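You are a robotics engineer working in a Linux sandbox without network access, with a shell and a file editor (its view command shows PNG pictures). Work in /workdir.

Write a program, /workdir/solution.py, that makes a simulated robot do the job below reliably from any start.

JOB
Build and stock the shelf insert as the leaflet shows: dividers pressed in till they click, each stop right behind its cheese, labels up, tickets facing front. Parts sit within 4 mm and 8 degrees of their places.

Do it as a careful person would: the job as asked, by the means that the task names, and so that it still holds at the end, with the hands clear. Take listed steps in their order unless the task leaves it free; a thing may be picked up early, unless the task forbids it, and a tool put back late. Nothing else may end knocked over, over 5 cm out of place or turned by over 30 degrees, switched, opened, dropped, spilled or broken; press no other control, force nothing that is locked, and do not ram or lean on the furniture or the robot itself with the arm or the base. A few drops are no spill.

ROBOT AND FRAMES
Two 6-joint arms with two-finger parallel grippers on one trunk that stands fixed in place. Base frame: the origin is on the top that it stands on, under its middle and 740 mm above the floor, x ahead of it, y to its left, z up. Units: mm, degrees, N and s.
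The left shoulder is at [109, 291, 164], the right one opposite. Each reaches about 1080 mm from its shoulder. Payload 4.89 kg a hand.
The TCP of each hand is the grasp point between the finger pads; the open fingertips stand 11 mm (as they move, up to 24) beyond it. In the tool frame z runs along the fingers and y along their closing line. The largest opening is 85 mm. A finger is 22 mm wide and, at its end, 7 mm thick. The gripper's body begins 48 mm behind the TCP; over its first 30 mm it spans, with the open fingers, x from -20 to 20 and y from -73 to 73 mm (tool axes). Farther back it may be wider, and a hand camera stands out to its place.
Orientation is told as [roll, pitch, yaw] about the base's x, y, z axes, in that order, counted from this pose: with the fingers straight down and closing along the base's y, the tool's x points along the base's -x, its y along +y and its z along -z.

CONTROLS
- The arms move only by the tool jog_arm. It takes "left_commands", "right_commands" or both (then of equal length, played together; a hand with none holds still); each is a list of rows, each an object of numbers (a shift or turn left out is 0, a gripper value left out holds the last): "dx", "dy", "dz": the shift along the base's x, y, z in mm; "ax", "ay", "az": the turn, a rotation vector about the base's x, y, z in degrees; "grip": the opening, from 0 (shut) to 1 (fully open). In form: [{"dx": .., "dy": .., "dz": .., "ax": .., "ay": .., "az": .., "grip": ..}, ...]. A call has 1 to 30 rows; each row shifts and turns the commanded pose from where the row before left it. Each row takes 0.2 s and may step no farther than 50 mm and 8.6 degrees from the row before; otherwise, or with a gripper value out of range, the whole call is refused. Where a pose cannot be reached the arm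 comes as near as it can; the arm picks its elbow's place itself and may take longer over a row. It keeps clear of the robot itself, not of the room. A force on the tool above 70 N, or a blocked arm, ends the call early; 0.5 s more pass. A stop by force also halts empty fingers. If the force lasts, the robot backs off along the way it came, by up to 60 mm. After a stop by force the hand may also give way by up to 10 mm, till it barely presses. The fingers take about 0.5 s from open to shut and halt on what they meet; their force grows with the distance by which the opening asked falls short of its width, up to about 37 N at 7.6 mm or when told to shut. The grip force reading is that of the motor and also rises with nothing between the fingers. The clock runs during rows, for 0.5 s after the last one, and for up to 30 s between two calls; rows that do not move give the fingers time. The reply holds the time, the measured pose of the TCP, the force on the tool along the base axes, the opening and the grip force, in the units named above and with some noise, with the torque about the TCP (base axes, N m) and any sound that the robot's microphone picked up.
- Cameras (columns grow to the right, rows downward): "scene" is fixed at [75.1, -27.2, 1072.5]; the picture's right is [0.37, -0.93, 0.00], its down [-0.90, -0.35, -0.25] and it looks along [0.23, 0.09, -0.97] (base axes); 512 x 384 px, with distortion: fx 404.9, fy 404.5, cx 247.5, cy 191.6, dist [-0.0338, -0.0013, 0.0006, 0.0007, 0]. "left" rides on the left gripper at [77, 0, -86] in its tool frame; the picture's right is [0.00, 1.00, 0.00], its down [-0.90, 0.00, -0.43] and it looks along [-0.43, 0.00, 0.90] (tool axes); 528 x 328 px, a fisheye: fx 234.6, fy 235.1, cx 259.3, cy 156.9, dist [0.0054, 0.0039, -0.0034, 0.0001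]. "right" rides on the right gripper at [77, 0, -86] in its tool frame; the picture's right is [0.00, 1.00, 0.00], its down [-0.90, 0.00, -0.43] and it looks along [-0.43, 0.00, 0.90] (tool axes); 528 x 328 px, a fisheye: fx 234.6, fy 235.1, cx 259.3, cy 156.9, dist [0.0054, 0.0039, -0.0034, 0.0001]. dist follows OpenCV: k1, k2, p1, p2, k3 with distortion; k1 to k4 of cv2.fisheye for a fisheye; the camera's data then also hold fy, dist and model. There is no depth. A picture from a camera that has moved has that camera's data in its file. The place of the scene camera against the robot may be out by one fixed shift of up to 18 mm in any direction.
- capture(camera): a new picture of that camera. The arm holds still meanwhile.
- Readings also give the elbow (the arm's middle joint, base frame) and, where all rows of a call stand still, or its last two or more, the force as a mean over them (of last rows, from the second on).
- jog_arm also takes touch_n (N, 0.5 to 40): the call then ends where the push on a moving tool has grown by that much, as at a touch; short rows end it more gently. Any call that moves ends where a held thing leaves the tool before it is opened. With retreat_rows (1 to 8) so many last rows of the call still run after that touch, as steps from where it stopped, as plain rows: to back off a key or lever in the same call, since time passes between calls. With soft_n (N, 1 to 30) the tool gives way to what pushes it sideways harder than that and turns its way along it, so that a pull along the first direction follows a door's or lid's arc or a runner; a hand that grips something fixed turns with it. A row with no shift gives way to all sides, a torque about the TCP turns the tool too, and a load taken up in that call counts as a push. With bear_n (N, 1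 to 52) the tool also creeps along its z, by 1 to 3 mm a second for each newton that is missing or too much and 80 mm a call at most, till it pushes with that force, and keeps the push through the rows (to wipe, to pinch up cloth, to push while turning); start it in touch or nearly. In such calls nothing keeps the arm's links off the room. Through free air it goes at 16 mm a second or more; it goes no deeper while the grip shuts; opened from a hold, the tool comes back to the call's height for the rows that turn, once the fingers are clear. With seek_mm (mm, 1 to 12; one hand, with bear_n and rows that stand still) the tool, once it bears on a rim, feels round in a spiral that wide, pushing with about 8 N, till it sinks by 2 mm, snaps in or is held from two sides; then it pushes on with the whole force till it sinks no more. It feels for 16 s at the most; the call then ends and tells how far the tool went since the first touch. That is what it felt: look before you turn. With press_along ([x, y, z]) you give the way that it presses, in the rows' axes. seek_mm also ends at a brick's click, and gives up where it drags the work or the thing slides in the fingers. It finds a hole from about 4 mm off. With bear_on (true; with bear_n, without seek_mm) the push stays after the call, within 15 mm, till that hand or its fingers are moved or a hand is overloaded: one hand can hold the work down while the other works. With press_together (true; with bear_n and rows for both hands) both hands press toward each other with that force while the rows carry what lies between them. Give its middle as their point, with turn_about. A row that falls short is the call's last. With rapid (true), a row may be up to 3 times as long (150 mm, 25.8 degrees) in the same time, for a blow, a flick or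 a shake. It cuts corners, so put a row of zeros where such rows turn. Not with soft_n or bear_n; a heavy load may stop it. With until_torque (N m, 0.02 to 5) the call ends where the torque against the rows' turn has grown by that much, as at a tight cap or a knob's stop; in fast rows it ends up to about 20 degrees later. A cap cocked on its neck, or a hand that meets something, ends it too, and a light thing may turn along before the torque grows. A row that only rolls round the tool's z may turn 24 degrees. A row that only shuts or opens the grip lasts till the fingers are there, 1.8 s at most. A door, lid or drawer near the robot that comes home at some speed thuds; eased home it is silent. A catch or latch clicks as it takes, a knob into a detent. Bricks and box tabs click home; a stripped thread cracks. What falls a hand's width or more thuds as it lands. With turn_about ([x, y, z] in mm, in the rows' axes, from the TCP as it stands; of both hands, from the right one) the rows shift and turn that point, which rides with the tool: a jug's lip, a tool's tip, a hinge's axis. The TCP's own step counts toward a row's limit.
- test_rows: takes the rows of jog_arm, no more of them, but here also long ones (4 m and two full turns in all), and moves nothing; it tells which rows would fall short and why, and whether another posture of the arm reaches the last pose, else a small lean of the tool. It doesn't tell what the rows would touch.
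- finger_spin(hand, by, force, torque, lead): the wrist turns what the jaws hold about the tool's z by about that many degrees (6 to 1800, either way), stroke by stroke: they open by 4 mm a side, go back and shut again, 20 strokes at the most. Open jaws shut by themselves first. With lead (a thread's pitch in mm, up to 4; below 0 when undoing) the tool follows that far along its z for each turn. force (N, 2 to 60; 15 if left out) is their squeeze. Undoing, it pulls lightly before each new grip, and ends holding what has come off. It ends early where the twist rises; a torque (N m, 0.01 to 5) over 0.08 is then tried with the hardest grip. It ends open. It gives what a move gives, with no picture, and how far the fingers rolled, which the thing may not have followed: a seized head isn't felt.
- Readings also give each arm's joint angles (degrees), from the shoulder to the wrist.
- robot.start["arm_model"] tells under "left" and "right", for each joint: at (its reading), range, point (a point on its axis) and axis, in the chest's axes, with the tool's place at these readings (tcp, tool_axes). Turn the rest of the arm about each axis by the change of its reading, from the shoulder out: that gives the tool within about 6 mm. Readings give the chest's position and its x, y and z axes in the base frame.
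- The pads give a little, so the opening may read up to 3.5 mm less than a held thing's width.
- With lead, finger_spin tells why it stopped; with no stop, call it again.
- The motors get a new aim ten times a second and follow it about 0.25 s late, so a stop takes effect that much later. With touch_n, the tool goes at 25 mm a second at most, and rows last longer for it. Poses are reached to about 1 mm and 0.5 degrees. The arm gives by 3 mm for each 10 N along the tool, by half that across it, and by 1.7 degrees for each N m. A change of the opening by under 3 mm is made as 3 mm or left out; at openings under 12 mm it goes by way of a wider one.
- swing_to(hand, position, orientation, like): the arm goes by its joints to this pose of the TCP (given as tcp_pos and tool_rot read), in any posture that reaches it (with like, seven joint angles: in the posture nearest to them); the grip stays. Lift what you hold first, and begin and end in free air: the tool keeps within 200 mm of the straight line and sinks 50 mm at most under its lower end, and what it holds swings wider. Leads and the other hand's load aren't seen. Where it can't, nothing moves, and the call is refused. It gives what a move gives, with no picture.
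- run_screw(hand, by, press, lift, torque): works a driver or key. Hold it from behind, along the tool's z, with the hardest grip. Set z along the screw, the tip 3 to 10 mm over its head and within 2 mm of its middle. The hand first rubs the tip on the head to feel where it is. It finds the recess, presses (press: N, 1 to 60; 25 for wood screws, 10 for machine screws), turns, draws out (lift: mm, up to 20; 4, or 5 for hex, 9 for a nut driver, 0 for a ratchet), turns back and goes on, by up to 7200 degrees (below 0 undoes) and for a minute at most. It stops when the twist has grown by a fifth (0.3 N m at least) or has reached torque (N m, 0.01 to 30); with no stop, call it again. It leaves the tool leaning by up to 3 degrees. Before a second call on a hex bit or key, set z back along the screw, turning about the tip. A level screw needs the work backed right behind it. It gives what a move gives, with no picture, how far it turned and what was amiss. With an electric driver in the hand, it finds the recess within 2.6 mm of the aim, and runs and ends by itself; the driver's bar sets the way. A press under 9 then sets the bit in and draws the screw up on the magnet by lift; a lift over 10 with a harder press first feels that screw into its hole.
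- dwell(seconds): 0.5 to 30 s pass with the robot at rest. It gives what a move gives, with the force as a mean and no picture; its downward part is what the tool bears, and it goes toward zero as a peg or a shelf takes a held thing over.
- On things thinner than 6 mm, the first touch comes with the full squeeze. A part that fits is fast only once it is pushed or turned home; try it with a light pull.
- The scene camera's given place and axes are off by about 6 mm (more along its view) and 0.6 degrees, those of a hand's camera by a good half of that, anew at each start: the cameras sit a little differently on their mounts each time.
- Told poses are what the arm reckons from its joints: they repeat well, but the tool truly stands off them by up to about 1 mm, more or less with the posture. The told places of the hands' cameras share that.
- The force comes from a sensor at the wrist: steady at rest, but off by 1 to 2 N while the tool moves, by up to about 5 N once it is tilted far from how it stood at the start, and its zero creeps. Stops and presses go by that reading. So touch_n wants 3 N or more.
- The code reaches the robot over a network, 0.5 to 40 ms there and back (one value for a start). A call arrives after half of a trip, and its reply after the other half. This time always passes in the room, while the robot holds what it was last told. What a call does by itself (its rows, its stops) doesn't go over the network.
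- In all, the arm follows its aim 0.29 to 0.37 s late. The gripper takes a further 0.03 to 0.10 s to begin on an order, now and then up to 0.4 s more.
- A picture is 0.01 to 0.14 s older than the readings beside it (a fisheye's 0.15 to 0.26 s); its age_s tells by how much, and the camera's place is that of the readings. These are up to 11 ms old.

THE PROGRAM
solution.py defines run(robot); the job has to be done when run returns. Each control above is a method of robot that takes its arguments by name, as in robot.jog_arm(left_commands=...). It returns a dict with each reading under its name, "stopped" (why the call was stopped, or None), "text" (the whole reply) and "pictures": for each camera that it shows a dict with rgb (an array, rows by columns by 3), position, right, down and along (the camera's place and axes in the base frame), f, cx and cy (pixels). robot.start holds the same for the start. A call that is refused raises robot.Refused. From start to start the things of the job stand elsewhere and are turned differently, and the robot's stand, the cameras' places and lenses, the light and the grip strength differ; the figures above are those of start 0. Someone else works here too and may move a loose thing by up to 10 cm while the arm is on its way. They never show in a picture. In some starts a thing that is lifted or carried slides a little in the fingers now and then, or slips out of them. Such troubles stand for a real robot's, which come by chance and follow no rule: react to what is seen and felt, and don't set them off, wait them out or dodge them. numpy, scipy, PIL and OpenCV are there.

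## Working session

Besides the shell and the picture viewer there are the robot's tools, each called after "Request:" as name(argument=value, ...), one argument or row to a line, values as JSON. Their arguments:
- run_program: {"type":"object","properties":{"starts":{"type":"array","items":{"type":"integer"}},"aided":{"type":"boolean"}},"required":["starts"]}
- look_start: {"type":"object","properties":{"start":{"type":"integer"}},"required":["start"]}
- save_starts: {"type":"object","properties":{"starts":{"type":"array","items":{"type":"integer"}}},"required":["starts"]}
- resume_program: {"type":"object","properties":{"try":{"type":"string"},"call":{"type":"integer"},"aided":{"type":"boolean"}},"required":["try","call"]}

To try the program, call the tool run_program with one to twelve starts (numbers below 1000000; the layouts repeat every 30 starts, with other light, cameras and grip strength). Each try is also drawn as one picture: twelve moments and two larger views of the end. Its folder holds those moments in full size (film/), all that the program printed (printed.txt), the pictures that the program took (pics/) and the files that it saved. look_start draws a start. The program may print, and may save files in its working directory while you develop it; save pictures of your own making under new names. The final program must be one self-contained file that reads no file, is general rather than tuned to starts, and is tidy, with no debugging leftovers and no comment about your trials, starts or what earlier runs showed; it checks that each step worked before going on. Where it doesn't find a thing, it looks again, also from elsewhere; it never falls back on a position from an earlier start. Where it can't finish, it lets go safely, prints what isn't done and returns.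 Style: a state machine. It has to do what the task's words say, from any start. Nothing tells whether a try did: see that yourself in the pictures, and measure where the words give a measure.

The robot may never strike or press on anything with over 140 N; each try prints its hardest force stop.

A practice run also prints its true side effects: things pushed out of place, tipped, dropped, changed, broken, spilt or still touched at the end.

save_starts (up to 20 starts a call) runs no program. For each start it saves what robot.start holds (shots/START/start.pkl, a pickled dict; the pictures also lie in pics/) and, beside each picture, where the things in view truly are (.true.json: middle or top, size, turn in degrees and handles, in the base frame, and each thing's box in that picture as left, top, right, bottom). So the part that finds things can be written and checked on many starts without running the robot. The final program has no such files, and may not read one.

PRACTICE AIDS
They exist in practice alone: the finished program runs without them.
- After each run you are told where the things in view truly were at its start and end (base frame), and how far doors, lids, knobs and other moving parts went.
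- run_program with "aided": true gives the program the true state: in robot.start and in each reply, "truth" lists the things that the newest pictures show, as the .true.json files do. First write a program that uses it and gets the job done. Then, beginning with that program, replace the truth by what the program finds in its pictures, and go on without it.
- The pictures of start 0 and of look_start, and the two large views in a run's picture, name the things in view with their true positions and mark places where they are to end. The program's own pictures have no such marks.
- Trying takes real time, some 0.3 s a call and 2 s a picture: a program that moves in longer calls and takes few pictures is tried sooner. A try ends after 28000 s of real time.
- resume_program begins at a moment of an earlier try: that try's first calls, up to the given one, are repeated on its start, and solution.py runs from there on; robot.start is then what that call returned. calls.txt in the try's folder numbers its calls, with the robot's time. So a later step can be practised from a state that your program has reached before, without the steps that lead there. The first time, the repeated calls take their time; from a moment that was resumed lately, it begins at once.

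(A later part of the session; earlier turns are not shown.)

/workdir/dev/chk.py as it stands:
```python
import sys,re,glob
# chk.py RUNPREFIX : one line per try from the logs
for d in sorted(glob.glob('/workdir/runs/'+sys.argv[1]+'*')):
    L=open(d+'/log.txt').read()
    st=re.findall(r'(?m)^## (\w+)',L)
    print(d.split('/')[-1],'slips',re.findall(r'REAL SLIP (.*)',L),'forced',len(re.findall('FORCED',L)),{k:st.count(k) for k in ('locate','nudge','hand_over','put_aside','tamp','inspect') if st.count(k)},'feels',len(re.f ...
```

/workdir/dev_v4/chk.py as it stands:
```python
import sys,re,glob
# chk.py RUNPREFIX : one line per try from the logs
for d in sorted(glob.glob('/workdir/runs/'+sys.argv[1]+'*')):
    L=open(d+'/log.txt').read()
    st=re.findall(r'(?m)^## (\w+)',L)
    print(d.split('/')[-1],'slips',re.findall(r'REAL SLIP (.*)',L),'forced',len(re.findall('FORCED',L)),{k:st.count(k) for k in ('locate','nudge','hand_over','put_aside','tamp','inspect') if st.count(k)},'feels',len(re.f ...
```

Request:
run_program(
  starts=[26,32,33,45,47,48],
)

```text
start 26: the program ran to its end; ended at 1085 s after 645 calls; force stops 0; side effects: none; picture: runs/021_start26/film.png
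truly, at the start (base frame, mm): lane stop middle [532.0, 137.0, 40.0], turned -95.0 degrees; colby ticket middle [475.0, 74.0, 27.0], turned -95.0 degrees; colby block middle [492.0, -164.0, 30.0], turned 151.0 degrees; lane stop middle [527.0, 69.0, 40.0], turned -95.0 degrees; havarti ticket middle [469.0, 6.0, 27.0], turned -95.0 degrees; havarti block middle [438.0, -326.0, 30.0], turned -156.0 degrees; lane stop middle [521.0, 2.0, 40.0], turned -95.0 degrees; pesto jack ticket middle [480.0, 141.0, 27.0], turned -95.0 degrees; lane divider middle [228.0, 142.0, 29.0], turned -75.0 degrees; lane divider middle [237.0, 105.0, 29.0], turned -75.0 degrees; lane divider middle [247.0, 69.0, 29.0], turned -75.0 degrees; lane divider middle [257.0, 32.0, 29.0], turned -75.0 degrees; shelf insert leaflet middle [674.0, -221.0, 133.0], turned -87.0 degrees; tag rack middle [501.0, 72.0, 9.0], turned -95.0 degrees; shelf deck middle [344.0, -140.0, 13.0], turned -90.0 degrees; divider rack middle [242.0, 87.0, 8.0], turned -75.0 degrees
truly, at the end (base frame, mm): lane stop middle [373.0, -75.0, 41.0], turned -90.0 degrees; colby ticket middle [270.0, -76.0, 28.0], turned -90.0 degrees; colby block middle [332.0, -75.0, 48.0], turned -180.0 degrees; lane stop middle [398.0, -139.0, 41.0], turned -90.0 degrees; havarti ticket middle [271.0, -140.0, 28.0], turned -90.0 degrees; havarti block middle [345.0, -139.0, 48.0], turned -180.0 degrees; lane stop middle [348.0, -203.0, 41.0], turned -90.0 degrees; pesto jack ticket middle [271.0, -203.0, 28.0], turned -90.0 degrees; pesto jack block middle [320.0, -204.0, 48.0], turned 0.0 degrees; lane divider middle [355.0, -44.0, 30.0], turned -90.0 degrees; lane divider middle [355.0, -108.0, 30.0], turned -90.0 degrees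; lane divider middle [355.0, -172.0, 30.0], turned -90.0 degrees; lane divider middle [355.0, -236.0, 30.0], turned -90.0 degrees; shelf deck middle [344.0, -140.0, 13.0], turned -90.0 degrees; divider rack middle [242.0, 88.0, 8.0], turned -75.0 degrees; tag rack middle [501.0, 71.0, 9.0], turned -94.0 degrees
solution.py:1292: UserWarning: Gimbal lock detected. Setting third angle to zero since it is not possible to uniquely determine all angles.
  self.grasp = self.plan()
solution.py:1779: UserWarning: Gimbal lock detected. Setting third angle to zero since it is not possible to uniquely determine all angles.
  try: return f(self)
solution.py:1496: UserWarning: Gimbal lock detected. Setting third angle to zero since it is not possible to uniquely determine all angles.
  finds += self.examine(spot)
The shelf insert is built and stocked.

start 32: the program ran to its end; ended at 1611 s after 880 calls; force stops 0; side effects: none; picture: runs/021_start32/film.png
truly, at the start (base frame, mm): lane stop middle [475.0, 230.0, 40.0], turned -86.0 degrees; colby ticket middle [428.0, 158.0, 27.0], turned -86.0 degrees; colby block middle [154.0, -265.0, 30.0], turned -106.0 degrees; lane stop middle [480.0, 162.0, 40.0], turned -86.0 degrees; havarti ticket middle [434.0, 90.0, 27.0], turned -86.0 degrees; havarti block middle [422.0, -420.0, 30.0], turned 45.0 degrees; lane stop middle [485.0, 94.0, 40.0], turned -86.0 degrees; pesto jack ticket middle [423.0, 226.0, 27.0], turned -86.0 degrees; pesto jack block middle [256.0, -552.0, 30.0], turned -110.0 degrees; lane divider middle [180.0, 149.0, 29.0], turned -70.0 degrees; lane divider middle [193.0, 113.0, 29.0], turned -70.0 degrees; lane divider middle [205.0, 77.0, 29.0], turned -70.0 degrees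; lane divider middle [218.0, 41.0, 29.0], turned -70.0 degrees; shelf insert leaflet middle [667.0, -176.0, 133.0], turned -87.0 degrees; shelf deck middle [344.0, -140.0, 13.0], turned -90.0 degrees; tag rack middle [454.0, 160.0, 9.0], turned -86.0 degrees
truly, at the end (base frame, mm): lane stop middle [372.0, -75.0, 41.0], turned -90.0 degrees; colby ticket middle [268.0, -76.0, 28.0], turned -90.0 degrees; colby block middle [330.0, -76.0, 48.0], turned 0.0 degrees; lane stop middle [397.0, -139.0, 41.0], turned -90.0 degrees; havarti ticket middle [269.0, -140.0, 28.0], turned -90.0 degrees; havarti block middle [345.0, -139.0, 48.0], turned 0.0 degrees; lane stop middle [347.0, -204.0, 41.0], turned -90.0 degrees; pesto jack ticket middle [269.0, -203.0, 28.0], turned -90.0 degrees; pesto jack block middle [318.0, -204.0, 48.0], turned 179.0 degrees; lane divider middle [354.0, -44.0, 30.0], turned -90.0 degrees; lane divider middle [354.0, -108.0, 30.0], turned -90.0 degrees; lane divider middle [354.0, -172.0, 30.0], turned -90.0 degrees; lane divider middle [354.0, -236.0, 30.0], turned -90.0 degrees; shelf deck middle [343.0, -140.0, 13.0], turned -90.0 degrees; shelf insert leaflet middle [682.0, -175.0, 133.0], turned -88.0 degrees; divider rack middle [199.0, 94.0, 8.0], turned -70.0 degrees
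solution.py:1292: UserWarning: Gimbal lock detected. Setting third angle to zero since it is not possible to uniquely determine all angles.
  self.grasp = self.plan()
solution.py:1779: UserWarning: Gimbal lock detected. Setting third angle to zero since it is not possible to uniquely determine all angles.
  try: return f(self)
solution.py:1496: UserWarning: Gimbal lock detected. Setting third angle to zero since it is not possible to uniquely determine all angles.
  finds += self.examine(spot)
The shelf insert is built and stocked.

start 33: the program ran to its end; ended at 1156 s after 687 calls; force stops 0; side effects: none; picture: runs/021_start33/film.png
truly, at the start (base frame, mm): lane stop middle [452.0, 168.0, 40.0], turned -89.0 degrees; colby ticket middle [401.0, 100.0, 27.0], turned -89.0 degrees; colby block middle [310.0, -494.0, 30.0], turned -151.0 degrees; lane stop middle [453.0, 100.0, 40.0], turned -89.0 degrees; havarti ticket middle [402.0, 32.0, 27.0], turned -89.0 degrees; havarti block middle [507.0, -134.0, 30.0], turned 114.0 degrees; lane stop middle [454.0, 32.0, 40.0], turned -89.0 degrees; pesto jack ticket middle [400.0, 168.0, 27.0], turned -89.0 degrees; pesto jack block middle [497.0, -325.0, 30.0], turned -48.0 degrees; lane divider middle [266.0, 180.0, 29.0], turned -96.0 degrees; lane divider middle [262.0, 142.0, 29.0], turned -96.0 degrees; lane divider middle [258.0, 104.0, 29.0], turned -96.0 degrees; lane divider middle [254.0, 66.0, 29.0], turned -96.0 degrees; shelf insert leaflet middle [673.0, -187.0, 133.0], turned -90.0 degrees; shelf deck middle [344.0, -140.0, 13.0], turned -90.0 degrees; tag rack middle [427.0, 100.0, 9.0], turned -89.0 degrees
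truly, at the end (base frame, mm): lane stop middle [374.0, -76.0, 41.0], turned -90.0 degrees; colby ticket middle [270.0, -76.0, 28.0], turned -90.0 degrees; colby block middle [332.0, -77.0, 48.0], turned 1.0 degrees; lane stop middle [399.0, -140.0, 41.0], turned -90.0 degrees; havarti ticket middle [271.0, -139.0, 28.0], turned -90.0 degrees; havarti block middle [346.0, -140.0, 48.0], turned 0.0 degrees; lane stop middle [348.0, -204.0, 41.0], turned -90.0 degrees; pesto jack ticket middle [269.0, -204.0, 28.0], turned -90.0 degrees; pesto jack block middle [319.0, -205.0, 48.0], turned 0.0 degrees; lane divider middle [355.0, -44.0, 30.0], turned -90.0 degrees; lane divider middle [355.0, -108.0, 30.0], turned -90.0 degrees; lane divider middle [355.0, -172.0, 30.0], turned -90.0 degrees; lane divider middle [355.0, -236.0, 30.0], turned -90.0 degrees; shelf deck middle [344.0, -140.0, 13.0], turned -90.0 degrees; tag rack middle [426.0, 100.0, 9.0], turned -90.0 degrees; shelf insert leaflet middle [673.0, -187.0, 133.0], turned -90.0 degrees
solution.py:1292: UserWarning: Gimbal lock detected. Setting third angle to zero since it is not possible to uniquely determine all angles.
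  self.grasp = self.plan()
The shelf insert is built and stocked.

start 45: the program ran to its end; ended at 782 s after 450 calls; force stops 0; side effects: none; picture: runs/021_start45/film.png
truly, at the start (base frame, mm): lane stop middle [485.0, 336.0, 40.0], turned -98.0 degrees; colby ticket middle [424.0, 275.0, 27.0], turned -98.0 degrees; colby block middle [400.0, -474.0, 30.0], turned 171.0 degrees; lane stop middle [475.0, 268.0, 40.0], turned -98.0 degrees; havarti ticket middle [415.0, 208.0, 27.0], turned -98.0 degrees; havarti block middle [160.0, -276.0, 30.0], turned -133.0 degrees; lane stop middle [466.0, 201.0, 40.0], turned -98.0 degrees; pesto jack ticket middle [433.0, 343.0, 27.0], turned -98.0 degrees; pesto jack block middle [362.0, -392.0, 30.0], turned -137.0 degrees; lane divider middle [228.0, 246.0, 29.0], turned -91.0 degrees; lane divider middle [227.0, 208.0, 29.0], turned -91.0 degrees; lane divider middle [227.0, 170.0, 29.0], turned -91.0 degrees; lane divider middle [226.0, 132.0, 29.0], turned -91.0 degrees; shelf deck middle [344.0, -40.0, 13.0], turned -90.0 degrees; tag rack middle [450.0, 272.0, 9.0], turned -98.0 degrees; shelf insert leaflet middle [645.0, -53.0, 133.0], turned -88.0 degrees
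truly, at the end (base frame, mm): lane stop middle [373.0, 24.0, 41.0], turned -90.0 degrees; colby ticket middle [270.0, 24.0, 28.0], turned -90.0 degrees; colby block middle [332.0, 24.0, 48.0], turned 180.0 degrees; lane stop middle [398.0, -40.0, 41.0], turned -90.0 degrees; havarti ticket middle [270.0, -40.0, 28.0], turned -90.0 degrees; havarti block middle [343.0, -40.0, 48.0], turned 0.0 degrees; lane stop middle [348.0, -103.0, 41.0], turned -90.0 degrees; pesto jack ticket middle [270.0, -104.0, 28.0], turned -90.0 degrees; pesto jack block middle [320.0, -104.0, 48.0], turned 180.0 degrees; lane divider middle [355.0, 57.0, 30.0], turned -90.0 degrees; lane divider middle [355.0, -7.0, 30.0], turned -90.0 degrees; lane divider middle [355.0, -71.0, 30.0], turned -90.0 degrees; lane divider middle [355.0, -135.0, 30.0], turned -90.0 degrees; shelf deck middle [344.0, -39.0, 13.0], turned -90.0 degrees; shelf insert leaflet middle [645.0, -53.0, 133.0], turned -88.0 degrees; divider rack middle [227.0, 188.0, 8.0], turned -91.0 degrees
The shelf insert is built and stocked.

start 47: the program ran to its end; ended at 1191 s after 657 calls; force stops 0; side effects: none; picture: runs/021_start47/film.png
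truly, at the start (base frame, mm): lane stop middle [544.0, 271.0, 40.0], turned -106.0 degrees; colby ticket middle [476.0, 221.0, 27.0], turned -106.0 degrees; colby block middle [143.0, -164.0, 30.0], turned -177.0 degrees; lane stop middle [525.0, 206.0, 40.0], turned -106.0 degrees; havarti ticket middle [457.0, 155.0, 27.0], turned -106.0 degrees; havarti block middle [402.0, -274.0, 30.0], turned 150.0 degrees; lane stop middle [506.0, 141.0, 40.0], turned -106.0 degrees; pesto jack ticket middle [494.0, 286.0, 27.0], turned -106.0 degrees; pesto jack block middle [356.0, -372.0, 30.0], turned 21.0 degrees; lane divider middle [296.0, 229.0, 29.0], turned -110.0 degrees; lane divider middle [282.0, 193.0, 29.0], turned -110.0 degrees; lane divider middle [269.0, 158.0, 29.0], turned -110.0 degrees; lane divider middle [256.0, 122.0, 29.0], turned -110.0 degrees; tag rack middle [500.0, 213.0, 9.0], turned -106.0 degrees; shelf insert leaflet middle [585.0, -143.0, 133.0], turned -90.0 degrees; shelf deck middle [344.0, -90.0, 13.0], turned -90.0 degrees
truly, at the end (base frame, mm): lane stop middle [373.0, -25.0, 41.0], turned -90.0 degrees; colby ticket middle [271.0, -26.0, 28.0], turned -90.0 degrees; colby block middle [331.0, -25.0, 48.0], turned -180.0 degrees; lane stop middle [398.0, -89.0, 41.0], turned -90.0 degrees; havarti ticket middle [270.0, -90.0, 28.0], turned -90.0 degrees; havarti block middle [344.0, -90.0, 48.0], turned 179.0 degrees; lane stop middle [348.0, -154.0, 41.0], turned -90.0 degrees; pesto jack ticket middle [270.0, -153.0, 28.0], turned -90.0 degrees; pesto jack block middle [319.0, -153.0, 48.0], turned 0.0 degrees; lane divider middle [355.0, 6.0, 30.0], turned -90.0 degrees; lane divider middle [355.0, -58.0, 30.0], turned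 -90.0 degrees; lane divider middle [355.0, -122.0, 30.0], turned -90.0 degrees; lane divider middle [355.0, -186.0, 30.0], turned -90.0 degrees; shelf deck middle [344.0, -90.0, 13.0], turned -90.0 degrees; shelf insert leaflet middle [585.0, -143.0, 133.0], turned -90.0 degrees; divider rack middle [276.0, 175.0, 8.0], turned -110.0 degrees
solution.py:1292: UserWarning: Gimbal lock detected. Setting third angle to zero since it is not possible to uniquely determine all angles.
  self.grasp = self.plan()
The shelf insert is built and stocked.

start 48: the program ran to its end; ended at 844 s after 478 calls; force stops 0; side effects: none; picture: runs/021_start48/film.png
truly, at the start (base frame, mm): lane stop middle [527.0, 216.0, 40.0], turned -87.0 degrees; colby ticket middle [478.0, 146.0, 27.0], turned -87.0 degrees; colby block middle [161.0, -311.0, 30.0], turned 16.0 degrees; lane stop middle [530.0, 148.0, 40.0], turned -87.0 degrees; havarti ticket middle [481.0, 78.0, 27.0], turned -87.0 degrees; havarti block middle [458.0, -262.0, 30.0], turned -146.0 degrees; lane stop middle [533.0, 80.0, 40.0], turned -87.0 degrees; pesto jack ticket middle [475.0, 214.0, 27.0], turned -87.0 degrees; pesto jack block middle [244.0, -197.0, 30.0], turned -77.0 degrees; lane divider middle [299.0, 236.0, 29.0], turned -107.0 degrees; lane divider middle [288.0, 200.0, 29.0], turned -107.0 degrees; lane divider middle [277.0, 163.0, 29.0], turned -107.0 degrees; lane divider middle [266.0, 127.0, 29.0], turned -107.0 degrees; shelf insert leaflet middle [674.0, -110.0, 133.0], turned -90.0 degrees; tag rack middle [504.0, 147.0, 9.0], turned -87.0 degrees
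truly, at the end (base frame, mm): lane stop middle [373.0, 25.0, 41.0], turned -90.0 degrees; colby ticket middle [270.0, 24.0, 28.0], turned -90.0 degrees; colby block middle [332.0, 24.0, 48.0], turned -180.0 degrees; lane stop middle [398.0, -40.0, 41.0], turned -90.0 degrees; havarti ticket middle [270.0, -40.0, 28.0], turned -90.0 degrees; havarti block middle [345.0, -41.0, 48.0], turned -180.0 degrees; lane stop middle [348.0, -104.0, 41.0], turned -90.0 degrees; pesto jack ticket middle [269.0, -104.0, 28.0], turned -90.0 degrees; pesto jack block middle [319.0, -104.0, 48.0], turned 0.0 degrees; lane divider middle [355.0, 56.0, 30.0], turned -90.0 degrees; lane divider middle [355.0, -8.0, 30.0], turned -90.0 degrees; lane divider middle [355.0, -72.0, 30.0], turned -90.0 degrees; lane divider middle [355.0, -136.0, 30.0], turned -90.0 degrees; shelf deck middle [344.0, -40.0, 13.0], turned -90.0 degrees; divider rack middle [283.0, 182.0, 8.0], turned -107.0 degrees; tag rack middle [505.0, 147.0, 9.0], turned -87.0 degrees
solution.py:1292: UserWarning: Gimbal lock detected. Setting third angle to zero since it is not possible to uniquely determine all angles.
  self.grasp = self.plan()
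The shelf insert is built and stocked.
```

```bash
cd /workdir; ls; ls dev; wc -l dev/*.py solution.py
```

```text
dev
dev_old
dev_v2
dev_v3
dev_v4
pics
runs
shots
solution.py
start0
tmp
arm.py
base.py
build.py
cam.py
chk.py
collect.py
data.py
debug.py
e1.py
e2.py
e3.py
e4.py
e5.py
ed.py
exp1.py
geo.pkl
geo1.py
job.py
lg.py
lg.sh
lib.py
mont.py
parts.py
show.py
t1.py
t10.py
t11.py
t12.py
t13.py
t14.py
t15.py
t16.py
t17.py
t18.py
t19.py
t2.py
t20.py
t21.py
t22.py
t23.py
t24.py
t25.py
t3.py
t30.py
t31.py
t32.py
t33.py
t34.py
t35.py
t36.py
t37.py
t38.py
t39.py
t4.py
t40.py
t41.py
t42.py
t5.py
t6.py
t7.py
t8.py
t9.py
views.py
vision.py
   126 dev/arm.py
    36 dev/base.py
    11 dev/build.py
    19 dev/cam.py
     6 dev/chk.py
    90 dev/collect.py
    48 dev/data.py
    77 dev/debug.py
    31 dev/e1.py
   277 dev/e2.py
    18 dev/e3.py
    10 dev/e4.py
    12 dev/e5.py
     7 dev/ed.py
    41 dev/exp1.py
    57 dev/geo1.py
   778 dev/job.py
    40 dev/lg.py
    46 dev/lib.py
    12 dev/mont.py
   202 dev/parts.py
     9 dev/show.py
    14 dev/t1.py
     9 dev/t10.py
     8 dev/t11.py
    14 dev/t12.py
    29 dev/t13.py
    14 dev/t14.py
    14 dev/t15.py
    15 dev/t16.py
     8 dev/t17.py
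    21 dev/t18.py
    18 dev/t19.py
    11 dev/t2.py
    24 dev/t20.py
    14 dev/t21.py
    26 dev/t22.py
    17 dev/t23.py
    16 dev/t24.py
    12 dev/t25.py
    47 dev/t3.py
    11 dev/t30.py
     7 dev/t31.py
     5 dev/t32.py
    37 dev/t33.py
    45 dev/t34.py
    58 dev/t35.py
    33 dev/t36.py
     8 dev/t37.py
    34 dev/t38.py
    20 dev/t39.py
    13 dev/t4.py
     6 dev/t40.py
     8 dev/t41.py
    14 dev/t42.py
    12 dev/t5.py
    20 dev/t6.py
    12 dev/t7.py
    13 dev/t8.py
    24 dev/t9.py
     7 dev/views.py
   607 dev/vision.py
  1794 solution.py
  5072 total
```

```bash
cd /workdir; python3 dev/chk.py 021 2>&1 | head -80
```

```text
021_start26 slips [] forced 1 {'locate': 5, 'hand_over': 1, 'put_aside': 3, 'inspect': 1} feels 16 cpu 104 | ng third angle to zero since it is not possible to uniquely determine all angles. /   finds += self.examine(spot) / The shelf insert is built and stocked.
021_start32 slips ['divider', 'divider', 'pesto ticket'] forced 5 {'locate': 11, 'hand_over': 2, 'put_aside': 4, 'inspect': 1} feels 27 cpu 195 | ng third angle to zero since it is not possible to uniquely determine all angles. /   finds += self.examine(spot) / The shelf insert is built and stocked.
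021_start33 slips ['divider', 'pesto ticket', 'havarti ticket', 'pesto'] forced 7 {'locate': 11, 'hand_over': 2, 'tamp': 1, 'inspect': 1} feels 14 cpu 111 | tting third angle to zero since it is not possible to uniquely determine all angles. /   self.grasp = self.plan() / The shelf insert is built and stocked.
021_start45 slips [] forced 1 {'locate': 2, 'inspect': 1} feels 15 cpu 62 | The shelf insert is built and stocked.
021_start47 slips [] forced 5 {'locate': 7, 'nudge': 1, 'hand_over': 3, 'put_aside': 1, 'inspect': 1} feels 13 cpu 107 | tting third angle to zero since it is not possible to uniquely determine all angles. /   self.grasp = self.plan() / The shelf insert is built and stocked.
021_start48 slips [] forced 2 {'locate': 2, 'hand_over': 1, 'inspect': 1} feels 13 cpu 58 | tting third angle to zero since it is not possible to uniquely determine all angles. /   self.grasp = self.plan() / The shelf insert is built and stocked.
```

```bash
cd /workdir; cat dev/vision.py | head -330
```

```text
import contextlib
import enum
import itertools
from collections import Counter, namedtuple

import cv2
import numpy as np
from scipy.spatial.transform import Rotation

# ---------------------------------------------------------------- geometry

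EYE = np.eye(3)
UP = EYE[2]
AXES = np.vstack([EYE, -EYE])


def vec(*values):
    return np.array(values, float)


def unit(v):
    return v / (np.linalg.norm(v, axis=-1, keepdims=True) + 1e-12)


def turn(yaw, pitch=0.0, roll=0.0):
    """A turn about the vertical, then about the turned y axis, then about the turned x axis."""
    return Rotation.from_euler("ZYX", [yaw, pitch, roll], degrees=True).as_matrix()


def spin(rotvec):
    return Rotation.from_rotvec(rotvec, degrees=True).as_matrix()


def rotvec(axes):
    return Rotation.from_matrix(axes).as_rotvec(degrees=True)


def swing(a, b):
    """The shortest turn that takes one direction to another."""
    normal = np.cross(a, b)
    return spin(unit(normal) * np.degrees(np.arctan2(np.linalg.norm(normal), a @ b)))


def wrap(angle, period=360.0):
    return (angle + period / 2) % period - period / 2


def bearing(v):
    return np.degrees(np.arctan2(v[1], v[0]))


class Pose(namedtuple("Pose", "origin axes")):
    """A frame: its origin, and its axes as columns."""

    def __matmul__(self, other):
        return Pose(self.origin + self.axes @ other.origin, self.axes @ other.axes)

    def __invert__(self):
        return Pose(-self.origin @ self.axes, self.axes.T)

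    def at(self, x, y, z):
        return self.origin + self.axes @ vec(x, y, z)

    def shifted(self, shift):
        return Pose(self.origin + shift, self.axes)

    @property
    def yaw(self):
        return wrap(bearing(self.axes[:, 1]) - 90)

    @property
    def tilt(self):
        return np.degrees(np.arccos(np.clip(self.axes[2, 2], -1, 1)))


def pose(x=0.0, y=0.0, z=0.0, yaw=0.0, pitch=0.0, roll=0.0):
    return Pose(vec(x, y, z), turn(yaw, pitch, roll))


# ------------------------------------------------------------------ models

# Brightness, redness and yellowness of a face that looks up, as steps from the table's wood.
COLOURS = {
    "wood": (0.0, 0.0, 0.0), "deck": (-0.75, -0.3, -0.34), "slot": (-1.6, -0.29, -0.35),
    "lip": (0.08, 0.0, 0.56), "rack": (-0.19, -0.32, -0.34), "paper": (0.3, -0.24, -0.27),
    "divider": (0.34, -0.28, -0.31), "stop": (-0.25, -0.9, -0.66), "ink": (-1.0, -0.25, -0.28),
    "sticker": (0.3, -0.24, -0.3), "sticker band": (-0.1, 0.4, -0.35),
    "colby": (0.09, 0.25, 0.43), "colby label": (-0.5, 0.62, -0.08), "colby ticket": (0.04, 0.28, 0.1),
    "havarti": (0.4, -0.17, -0.1), "havarti label": (-0.2, -0.76, -0.62), "havarti ticket": (0.12, -0.57, -0.5),
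    "pesto": (0.06, -0.42, 0.23), "pesto label": (-0.4, -0.7, 0.0), "pesto ticket": (0.0, -0.72, 0.02),
}
SHADE = vec(-0.48, 0.06, 0.05)
GLARE = vec(0.6, -0.27, -0.3)
COLOUR_SPREAD = vec(0.28, 0.13, 0.16)
GAMMA = 2.0

DECK_TOP, SLOT_FLOOR = 18.0, 7.0
LANE_YS, DIVIDER_YS = (-64.0, 0.0, 64.0), (-96.0, -32.0, 32.0, 96.0)
LIP_BACK, DIVIDER_X, TICKET_X, STOP_XS = -50.6, 11.0, -74.0, (4.0, 29.0, 54.0)
CHEESE_LENGTH = {"pesto": 46.0, "havarti": 96.0, "colby": 71.0}
CHEESE_ROUNDING = {"pesto": 1.4, "havarti": 0.9, "colby": 1.6}
DIVIDER_SEATS = [pose(0, y, 6) for y in (-57, -19, 19, 57)]
STOP_SEATS = [pose(26, y, 6, -90) for y in (-68, 0, 68)]
TICKET_SEATS = [pose(-26, y, 6, -90) for y in (-68, 0, 68)]
SHEET, PLAN_Y, PLAN_PITCH = pose(-96, 0, 0, 0, -63), -126.0, 37.0
HALF_TURN, FULL_TURN = np.arange(0, 180, 7.5), np.arange(0, 360, 7.5)
TABLE_TOP = (vec(-50, -700), vec(770, 480))

# A box without a colour only hides what lies behind it.
Box = namedtuple("Box", "pose half colour")


def box(x, y, size_x, size_y, foot, top, colour):
    return Box(pose(x, y, (foot + top) / 2), vec(size_x, size_y, top - foot) / 2, colour)


def decal(x, y, size_x, size_y, z, colour):
    return box(x, y, size_x, size_y, z, z + 0.02, colour)


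def moved(boxes, by):
    return [b._replace(pose=by @ b.pose) for b in boxes]


TABLE = box(*np.mean(TABLE_TOP, 0), *np.ptp(TABLE_TOP, axis=0), -20, 0, "wood")
MAST = box(0, 0, 110, 110, 0, 1000, None)


def outline(boxes, spacing=10.0):
    return edge_points(boxes, spacing)[0]


def distance(points, boxes):
    """The least distance from each point to the boxes."""
    return np.min([np.linalg.norm(np.maximum(np.abs((points - b.pose.origin) @ b.pose.axes) - b.half, 0), axis=1)
                   for b in boxes], 0)


def gap(some, others):
    return min(distance(outline(some, 4.0), others).min(), distance(outline(others, 4.0), some).min())


class Thing:
    """A rigid set of boxes, its origin under its middle. It stands free or rides on a rack, the deck or a hand."""

    def __init__(self, name, boxes, yaws=FULL_TURN):
        self.name, self.boxes, self.yaws = name, boxes, yaws
        self.carrier = self.local = None

    @property
    def pose(self):
        """Where it is; None while that is not known."""
        if self.carrier is None:
            return self.local
        return None if self.carrier.pose is None else self.carrier.pose @ self.local

    def put(self, local, carrier=None):
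        self.local, self.carrier = local, carrier

    def placed(self):
        return [] if self.pose is None else moved(self.boxes, self.pose)


def deck_boxes():
    boxes = [box(0, 0, 176, 216, 0, DECK_TOP, "deck")]
    for y in DIVIDER_YS:
        boxes.append(decal(DIVIDER_X, y, 131.7, 5.4, DECK_TOP, "slot"))
    for y in LANE_YS:
        boxes.append(box(LIP_BACK - 2, y, 4, 51.5, DECK_TOP, DECK_TOP + 8, "lip"))
        boxes.append(decal(TICKET_X, y, 4.4, 51.7, DECK_TOP, "slot"))
        boxes += [decal(x, y, 7.4, 31.7, DECK_TOP, "slot") for x in STOP_XS]
    return boxes


def divider_rack_boxes():
    return [box(0, 0, 150, 150, 0, 16, "rack"), *(decal(*s.origin[:2], 131.7, 5.4, 16, "slot") for s in DIVIDER_SEATS)]


def tag_rack_boxes():
    return [box(0, 0, 84, 210, 0, 17, "rack"), *(decal(*s.origin[:2], 7.0, 31.7, 17, "slot") for s in STOP_SEATS),
            *(decal(*s.origin[:2], 4.0, 51.7, 17, "slot") for s in TICKET_SEATS)]


def leaflet_boxes():
    """The leaning sheet, with the dark plan view in its lower right corner."""
    return moved([box(148, 0, 297, 420, -3, 0, "paper"), decal(70, PLAN_Y, 106, 126, 0, "ink")], SHEET)


def finger_reach(opening):
    """How far the fingertips stand beyond the TCP."""
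    return np.interp(opening, [0, 20, 40, 54, 70, 85], [24, 23.7, 22, 20, 16.3, 11])


def gripper_boxes(opening):
    """The hand about its TCP: x points away from the camera, z from the fingers to the wrist."""
    tip, side = -finger_reach(opening), opening / 2
    boxes = [box(0, 0, 44, 150, 50, 140, None)]
    for sign in (-1, 1):
        boxes.append(box(0, sign * (side + 7), 24, 15, tip - 1, tip + 42, None))
        boxes.append(box(0, sign * (side + 22), 34, 44, tip + 36, 50, None))
    return boxes


def hand_boxes(opening):
    """The room that the fingers, the hand, its camera and the wrist take up."""
    tip, side = -finger_reach(opening), opening / 2
    boxes = [box(0, 0, 40, 146, 48, 78, None), box(-72, 0, 56, 50, 70, 125, None),
             box(0, 0, 90, 100, 78, 180, None), box(0, 0, 130, 130, 180, 320, None)]
    for sign in (-1, 1):
        boxes.append(box(0, sign * (side + 3.5), 22, 7, tip, tip + 6, None))
        boxes.append(box(0, sign * (side + 6.5), 22, 13, tip + 6, tip + 42, None))
        boxes.append(box(0, sign * (side + 16), 36, 30, tip + 42, 48, None))
    return boxes


def cast(eye, rays, boxes):
    """For each ray: the distance to the first box, its index (-1: none) and the face's upness."""
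    depth, index, up = np.full(len(rays), np.inf), np.full(len(rays), -1), np.ones(len(rays))
    for i, b in enumerate(boxes):
        start, way = (eye - b.pose.origin) @ b.pose.axes, rays @ b.pose.axes + 1e-12
        middle, span = -start / way, b.half / np.abs(way)
        enter = middle - span
        near = enter.max(1)
        hit = (near <= (middle + span).min(1)) & (near > 0) & (near < depth)
        depth[hit], index[hit], up[hit] = near[hit], i, np.abs(b.pose.axes[2])[enter[hit].argmax(1)]
    return depth, index, up


def shades(eye, rays, boxes):
    """The colour that each ray should meet; not a number where it is unknown."""
    _, index, up = cast(eye, rays, boxes)
    palette = np.array([COLOURS.get(b.colour, (np.nan,) * 3) for b in boxes] + [COLOURS["wood"]])
    return palette[index] + SHADE * (1 - up[:, None]) ** 2


def edge_points(boxes, spacing):
    """Points along the edges of the boxes, and the edges' directions."""
    points, ways = [], []
    for b in boxes:
        for axis in range(3):
            count = int(2 * b.half[axis] / spacing + 0.5)
            others = [k for k in range(3) if k != axis]
            signs = [(-1, 1) if b.half[k] > 0.1 else (1,) for k in others]
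            for corner in itertools.product(*signs):
                local = np.zeros((count, 3))
                local[:, others] = b.half[others] * corner
                local[:, axis] = np.linspace(-1, 1, count + 2)[1:-1] * b.half[axis]
                points.append(b.pose.origin + local @ b.pose.axes.T)
                ways.append(np.tile(b.pose.axes[:, axis], (count, 1)))
    return np.vstack(points), np.vstack(ways)


# ------------------------------------------------------------------ seeing

class Camera:
    """What is learnt about a hand's camera: its offset from the told pose, and the colour it gives wood."""

    def __init__(self):
        self.mount, self.wood = np.zeros(6), np.zeros(3)

    def balance(self, views):
        table = np.stack(np.meshgrid(np.arange(120, 520, 10.0), np.arange(-500, 400, 10.0), 0), -1).reshape(-1, 3)
        self.wood = self.wood + np.median(np.vstack([v.colours(table[v.sees(table)]) for v in views]), 0)


class View:
    """A hand camera's picture as brightness, redness and yellowness, which a colour cast only shifts."""

    def __init__(self, picture, camera, gripper):
        self.picture, self.camera, self.gripper = picture, camera, gripper
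        self.told_axes = np.array([picture["right"], picture["down"], picture["along"]], float).T
        rgb = cv2.GaussianBlur(np.asarray(picture["rgb"], np.float32), (0, 0), 0.6)
        r, g, b = np.moveaxis(np.log(rgb + 12), -1, 0)
        self.image = np.stack([0.3 * r + 0.5 * g + 0.2 * b, 1.6 * (r - g), 1.2 * (g - b)], -1)

    @property
    def eye(self):
        return self.picture["position"] + self.told_axes @ self.camera.mount[:3]

    @property
    def axes(self):
        return self.told_axes @ spin(self.camera.mount[3:])

    def project(self, points):
        p, k = self.picture, self.picture["dist"]
        q = (points - self.eye) @ self.axes
        radius = np.hypot(q[..., 0], q[..., 1]) + 1e-9
        angle = np.minimum(np.arctan2(radius, q[..., 2]), 1.6)
        bent = angle * np.polyval([k[3], k[2], k[1], k[0], 1], angle ** 2) / radius
        return np.stack([p["cx"] + p["f"] * bent * q[..., 0], p["cy"] + p["fy"] * bent * q[..., 1]], -1)

    def rays(self, pixels):
        p, k = self.picture, self.picture["dist"]
        flat = (pixels - vec(p["cx"], p["cy"])) / vec(p["f"], p["fy"])
        angles = np.linspace(0, 1.4, 100)
        bent = angles * np.polyval([k[3], k[2], k[1], k[0], 1], angles ** 2)
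        angle = np.interp(np.linalg.norm(flat, axis=1), bent, angles)[:, None]
        return np.c_[unit(flat) * np.sin(angle), np.cos(angle)] @ self.axes.T

    def inside(self, pixels, margin=3):
        rows, columns = self.image.shape[:2]
        u, v = pixels[..., 0], pixels[..., 1]
        return ((np.hypot(u - self.picture["cx"], v - self.picture["cy"]) < 1.06 * self.picture["f"] - margin)
                & (u > margin) & (u < columns - 1 - margin) & (v > margin) & (v < rows - 1 - margin))

    def sample(self, pixels):
        pixels = pixels.astype(np.float32)
        return cv2.remap(self.image, pixels[..., 0], pixels[..., 1], cv2.INTER_CUBIC,
                         borderMode=cv2.BORDER_REPLICATE) - self.camera.wood

    def colours(self, points):
        u, v = np.rint(self.project(points)).astype(int).T
        return self.image[v, u] - self.camera.wood

    def sees(self, points, boxes=()):
        """Which of the points lie in the picture, behind neither the gripper nor the boxes."""
        seen = self.inside(self.project(points))
        rays = points[seen] - self.eye
        seen[seen] = cast(self.eye, unit(rays), [*boxes, *self.gripper])[0] > np.linalg.norm(rays, axis=1) - 1.0
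        return seen


def likeness(colours, wanted, glare=0.55):
    """How like a colour is to the wanted one, which glare may have washed out in part."""
    error, wash = (colours - wanted) / COLOUR_SPREAD, (GLARE - wanted) / COLOUR_SPREAD
    part = np.clip(np.sum(error * wash, -1) / np.sum(wash ** 2, -1), 0, glare)
    return (1 - 0.5 * part) * np.exp(-0.5 * np.sum((error - part[..., None] * wash) ** 2, -1))


def woodiness(colours):
```

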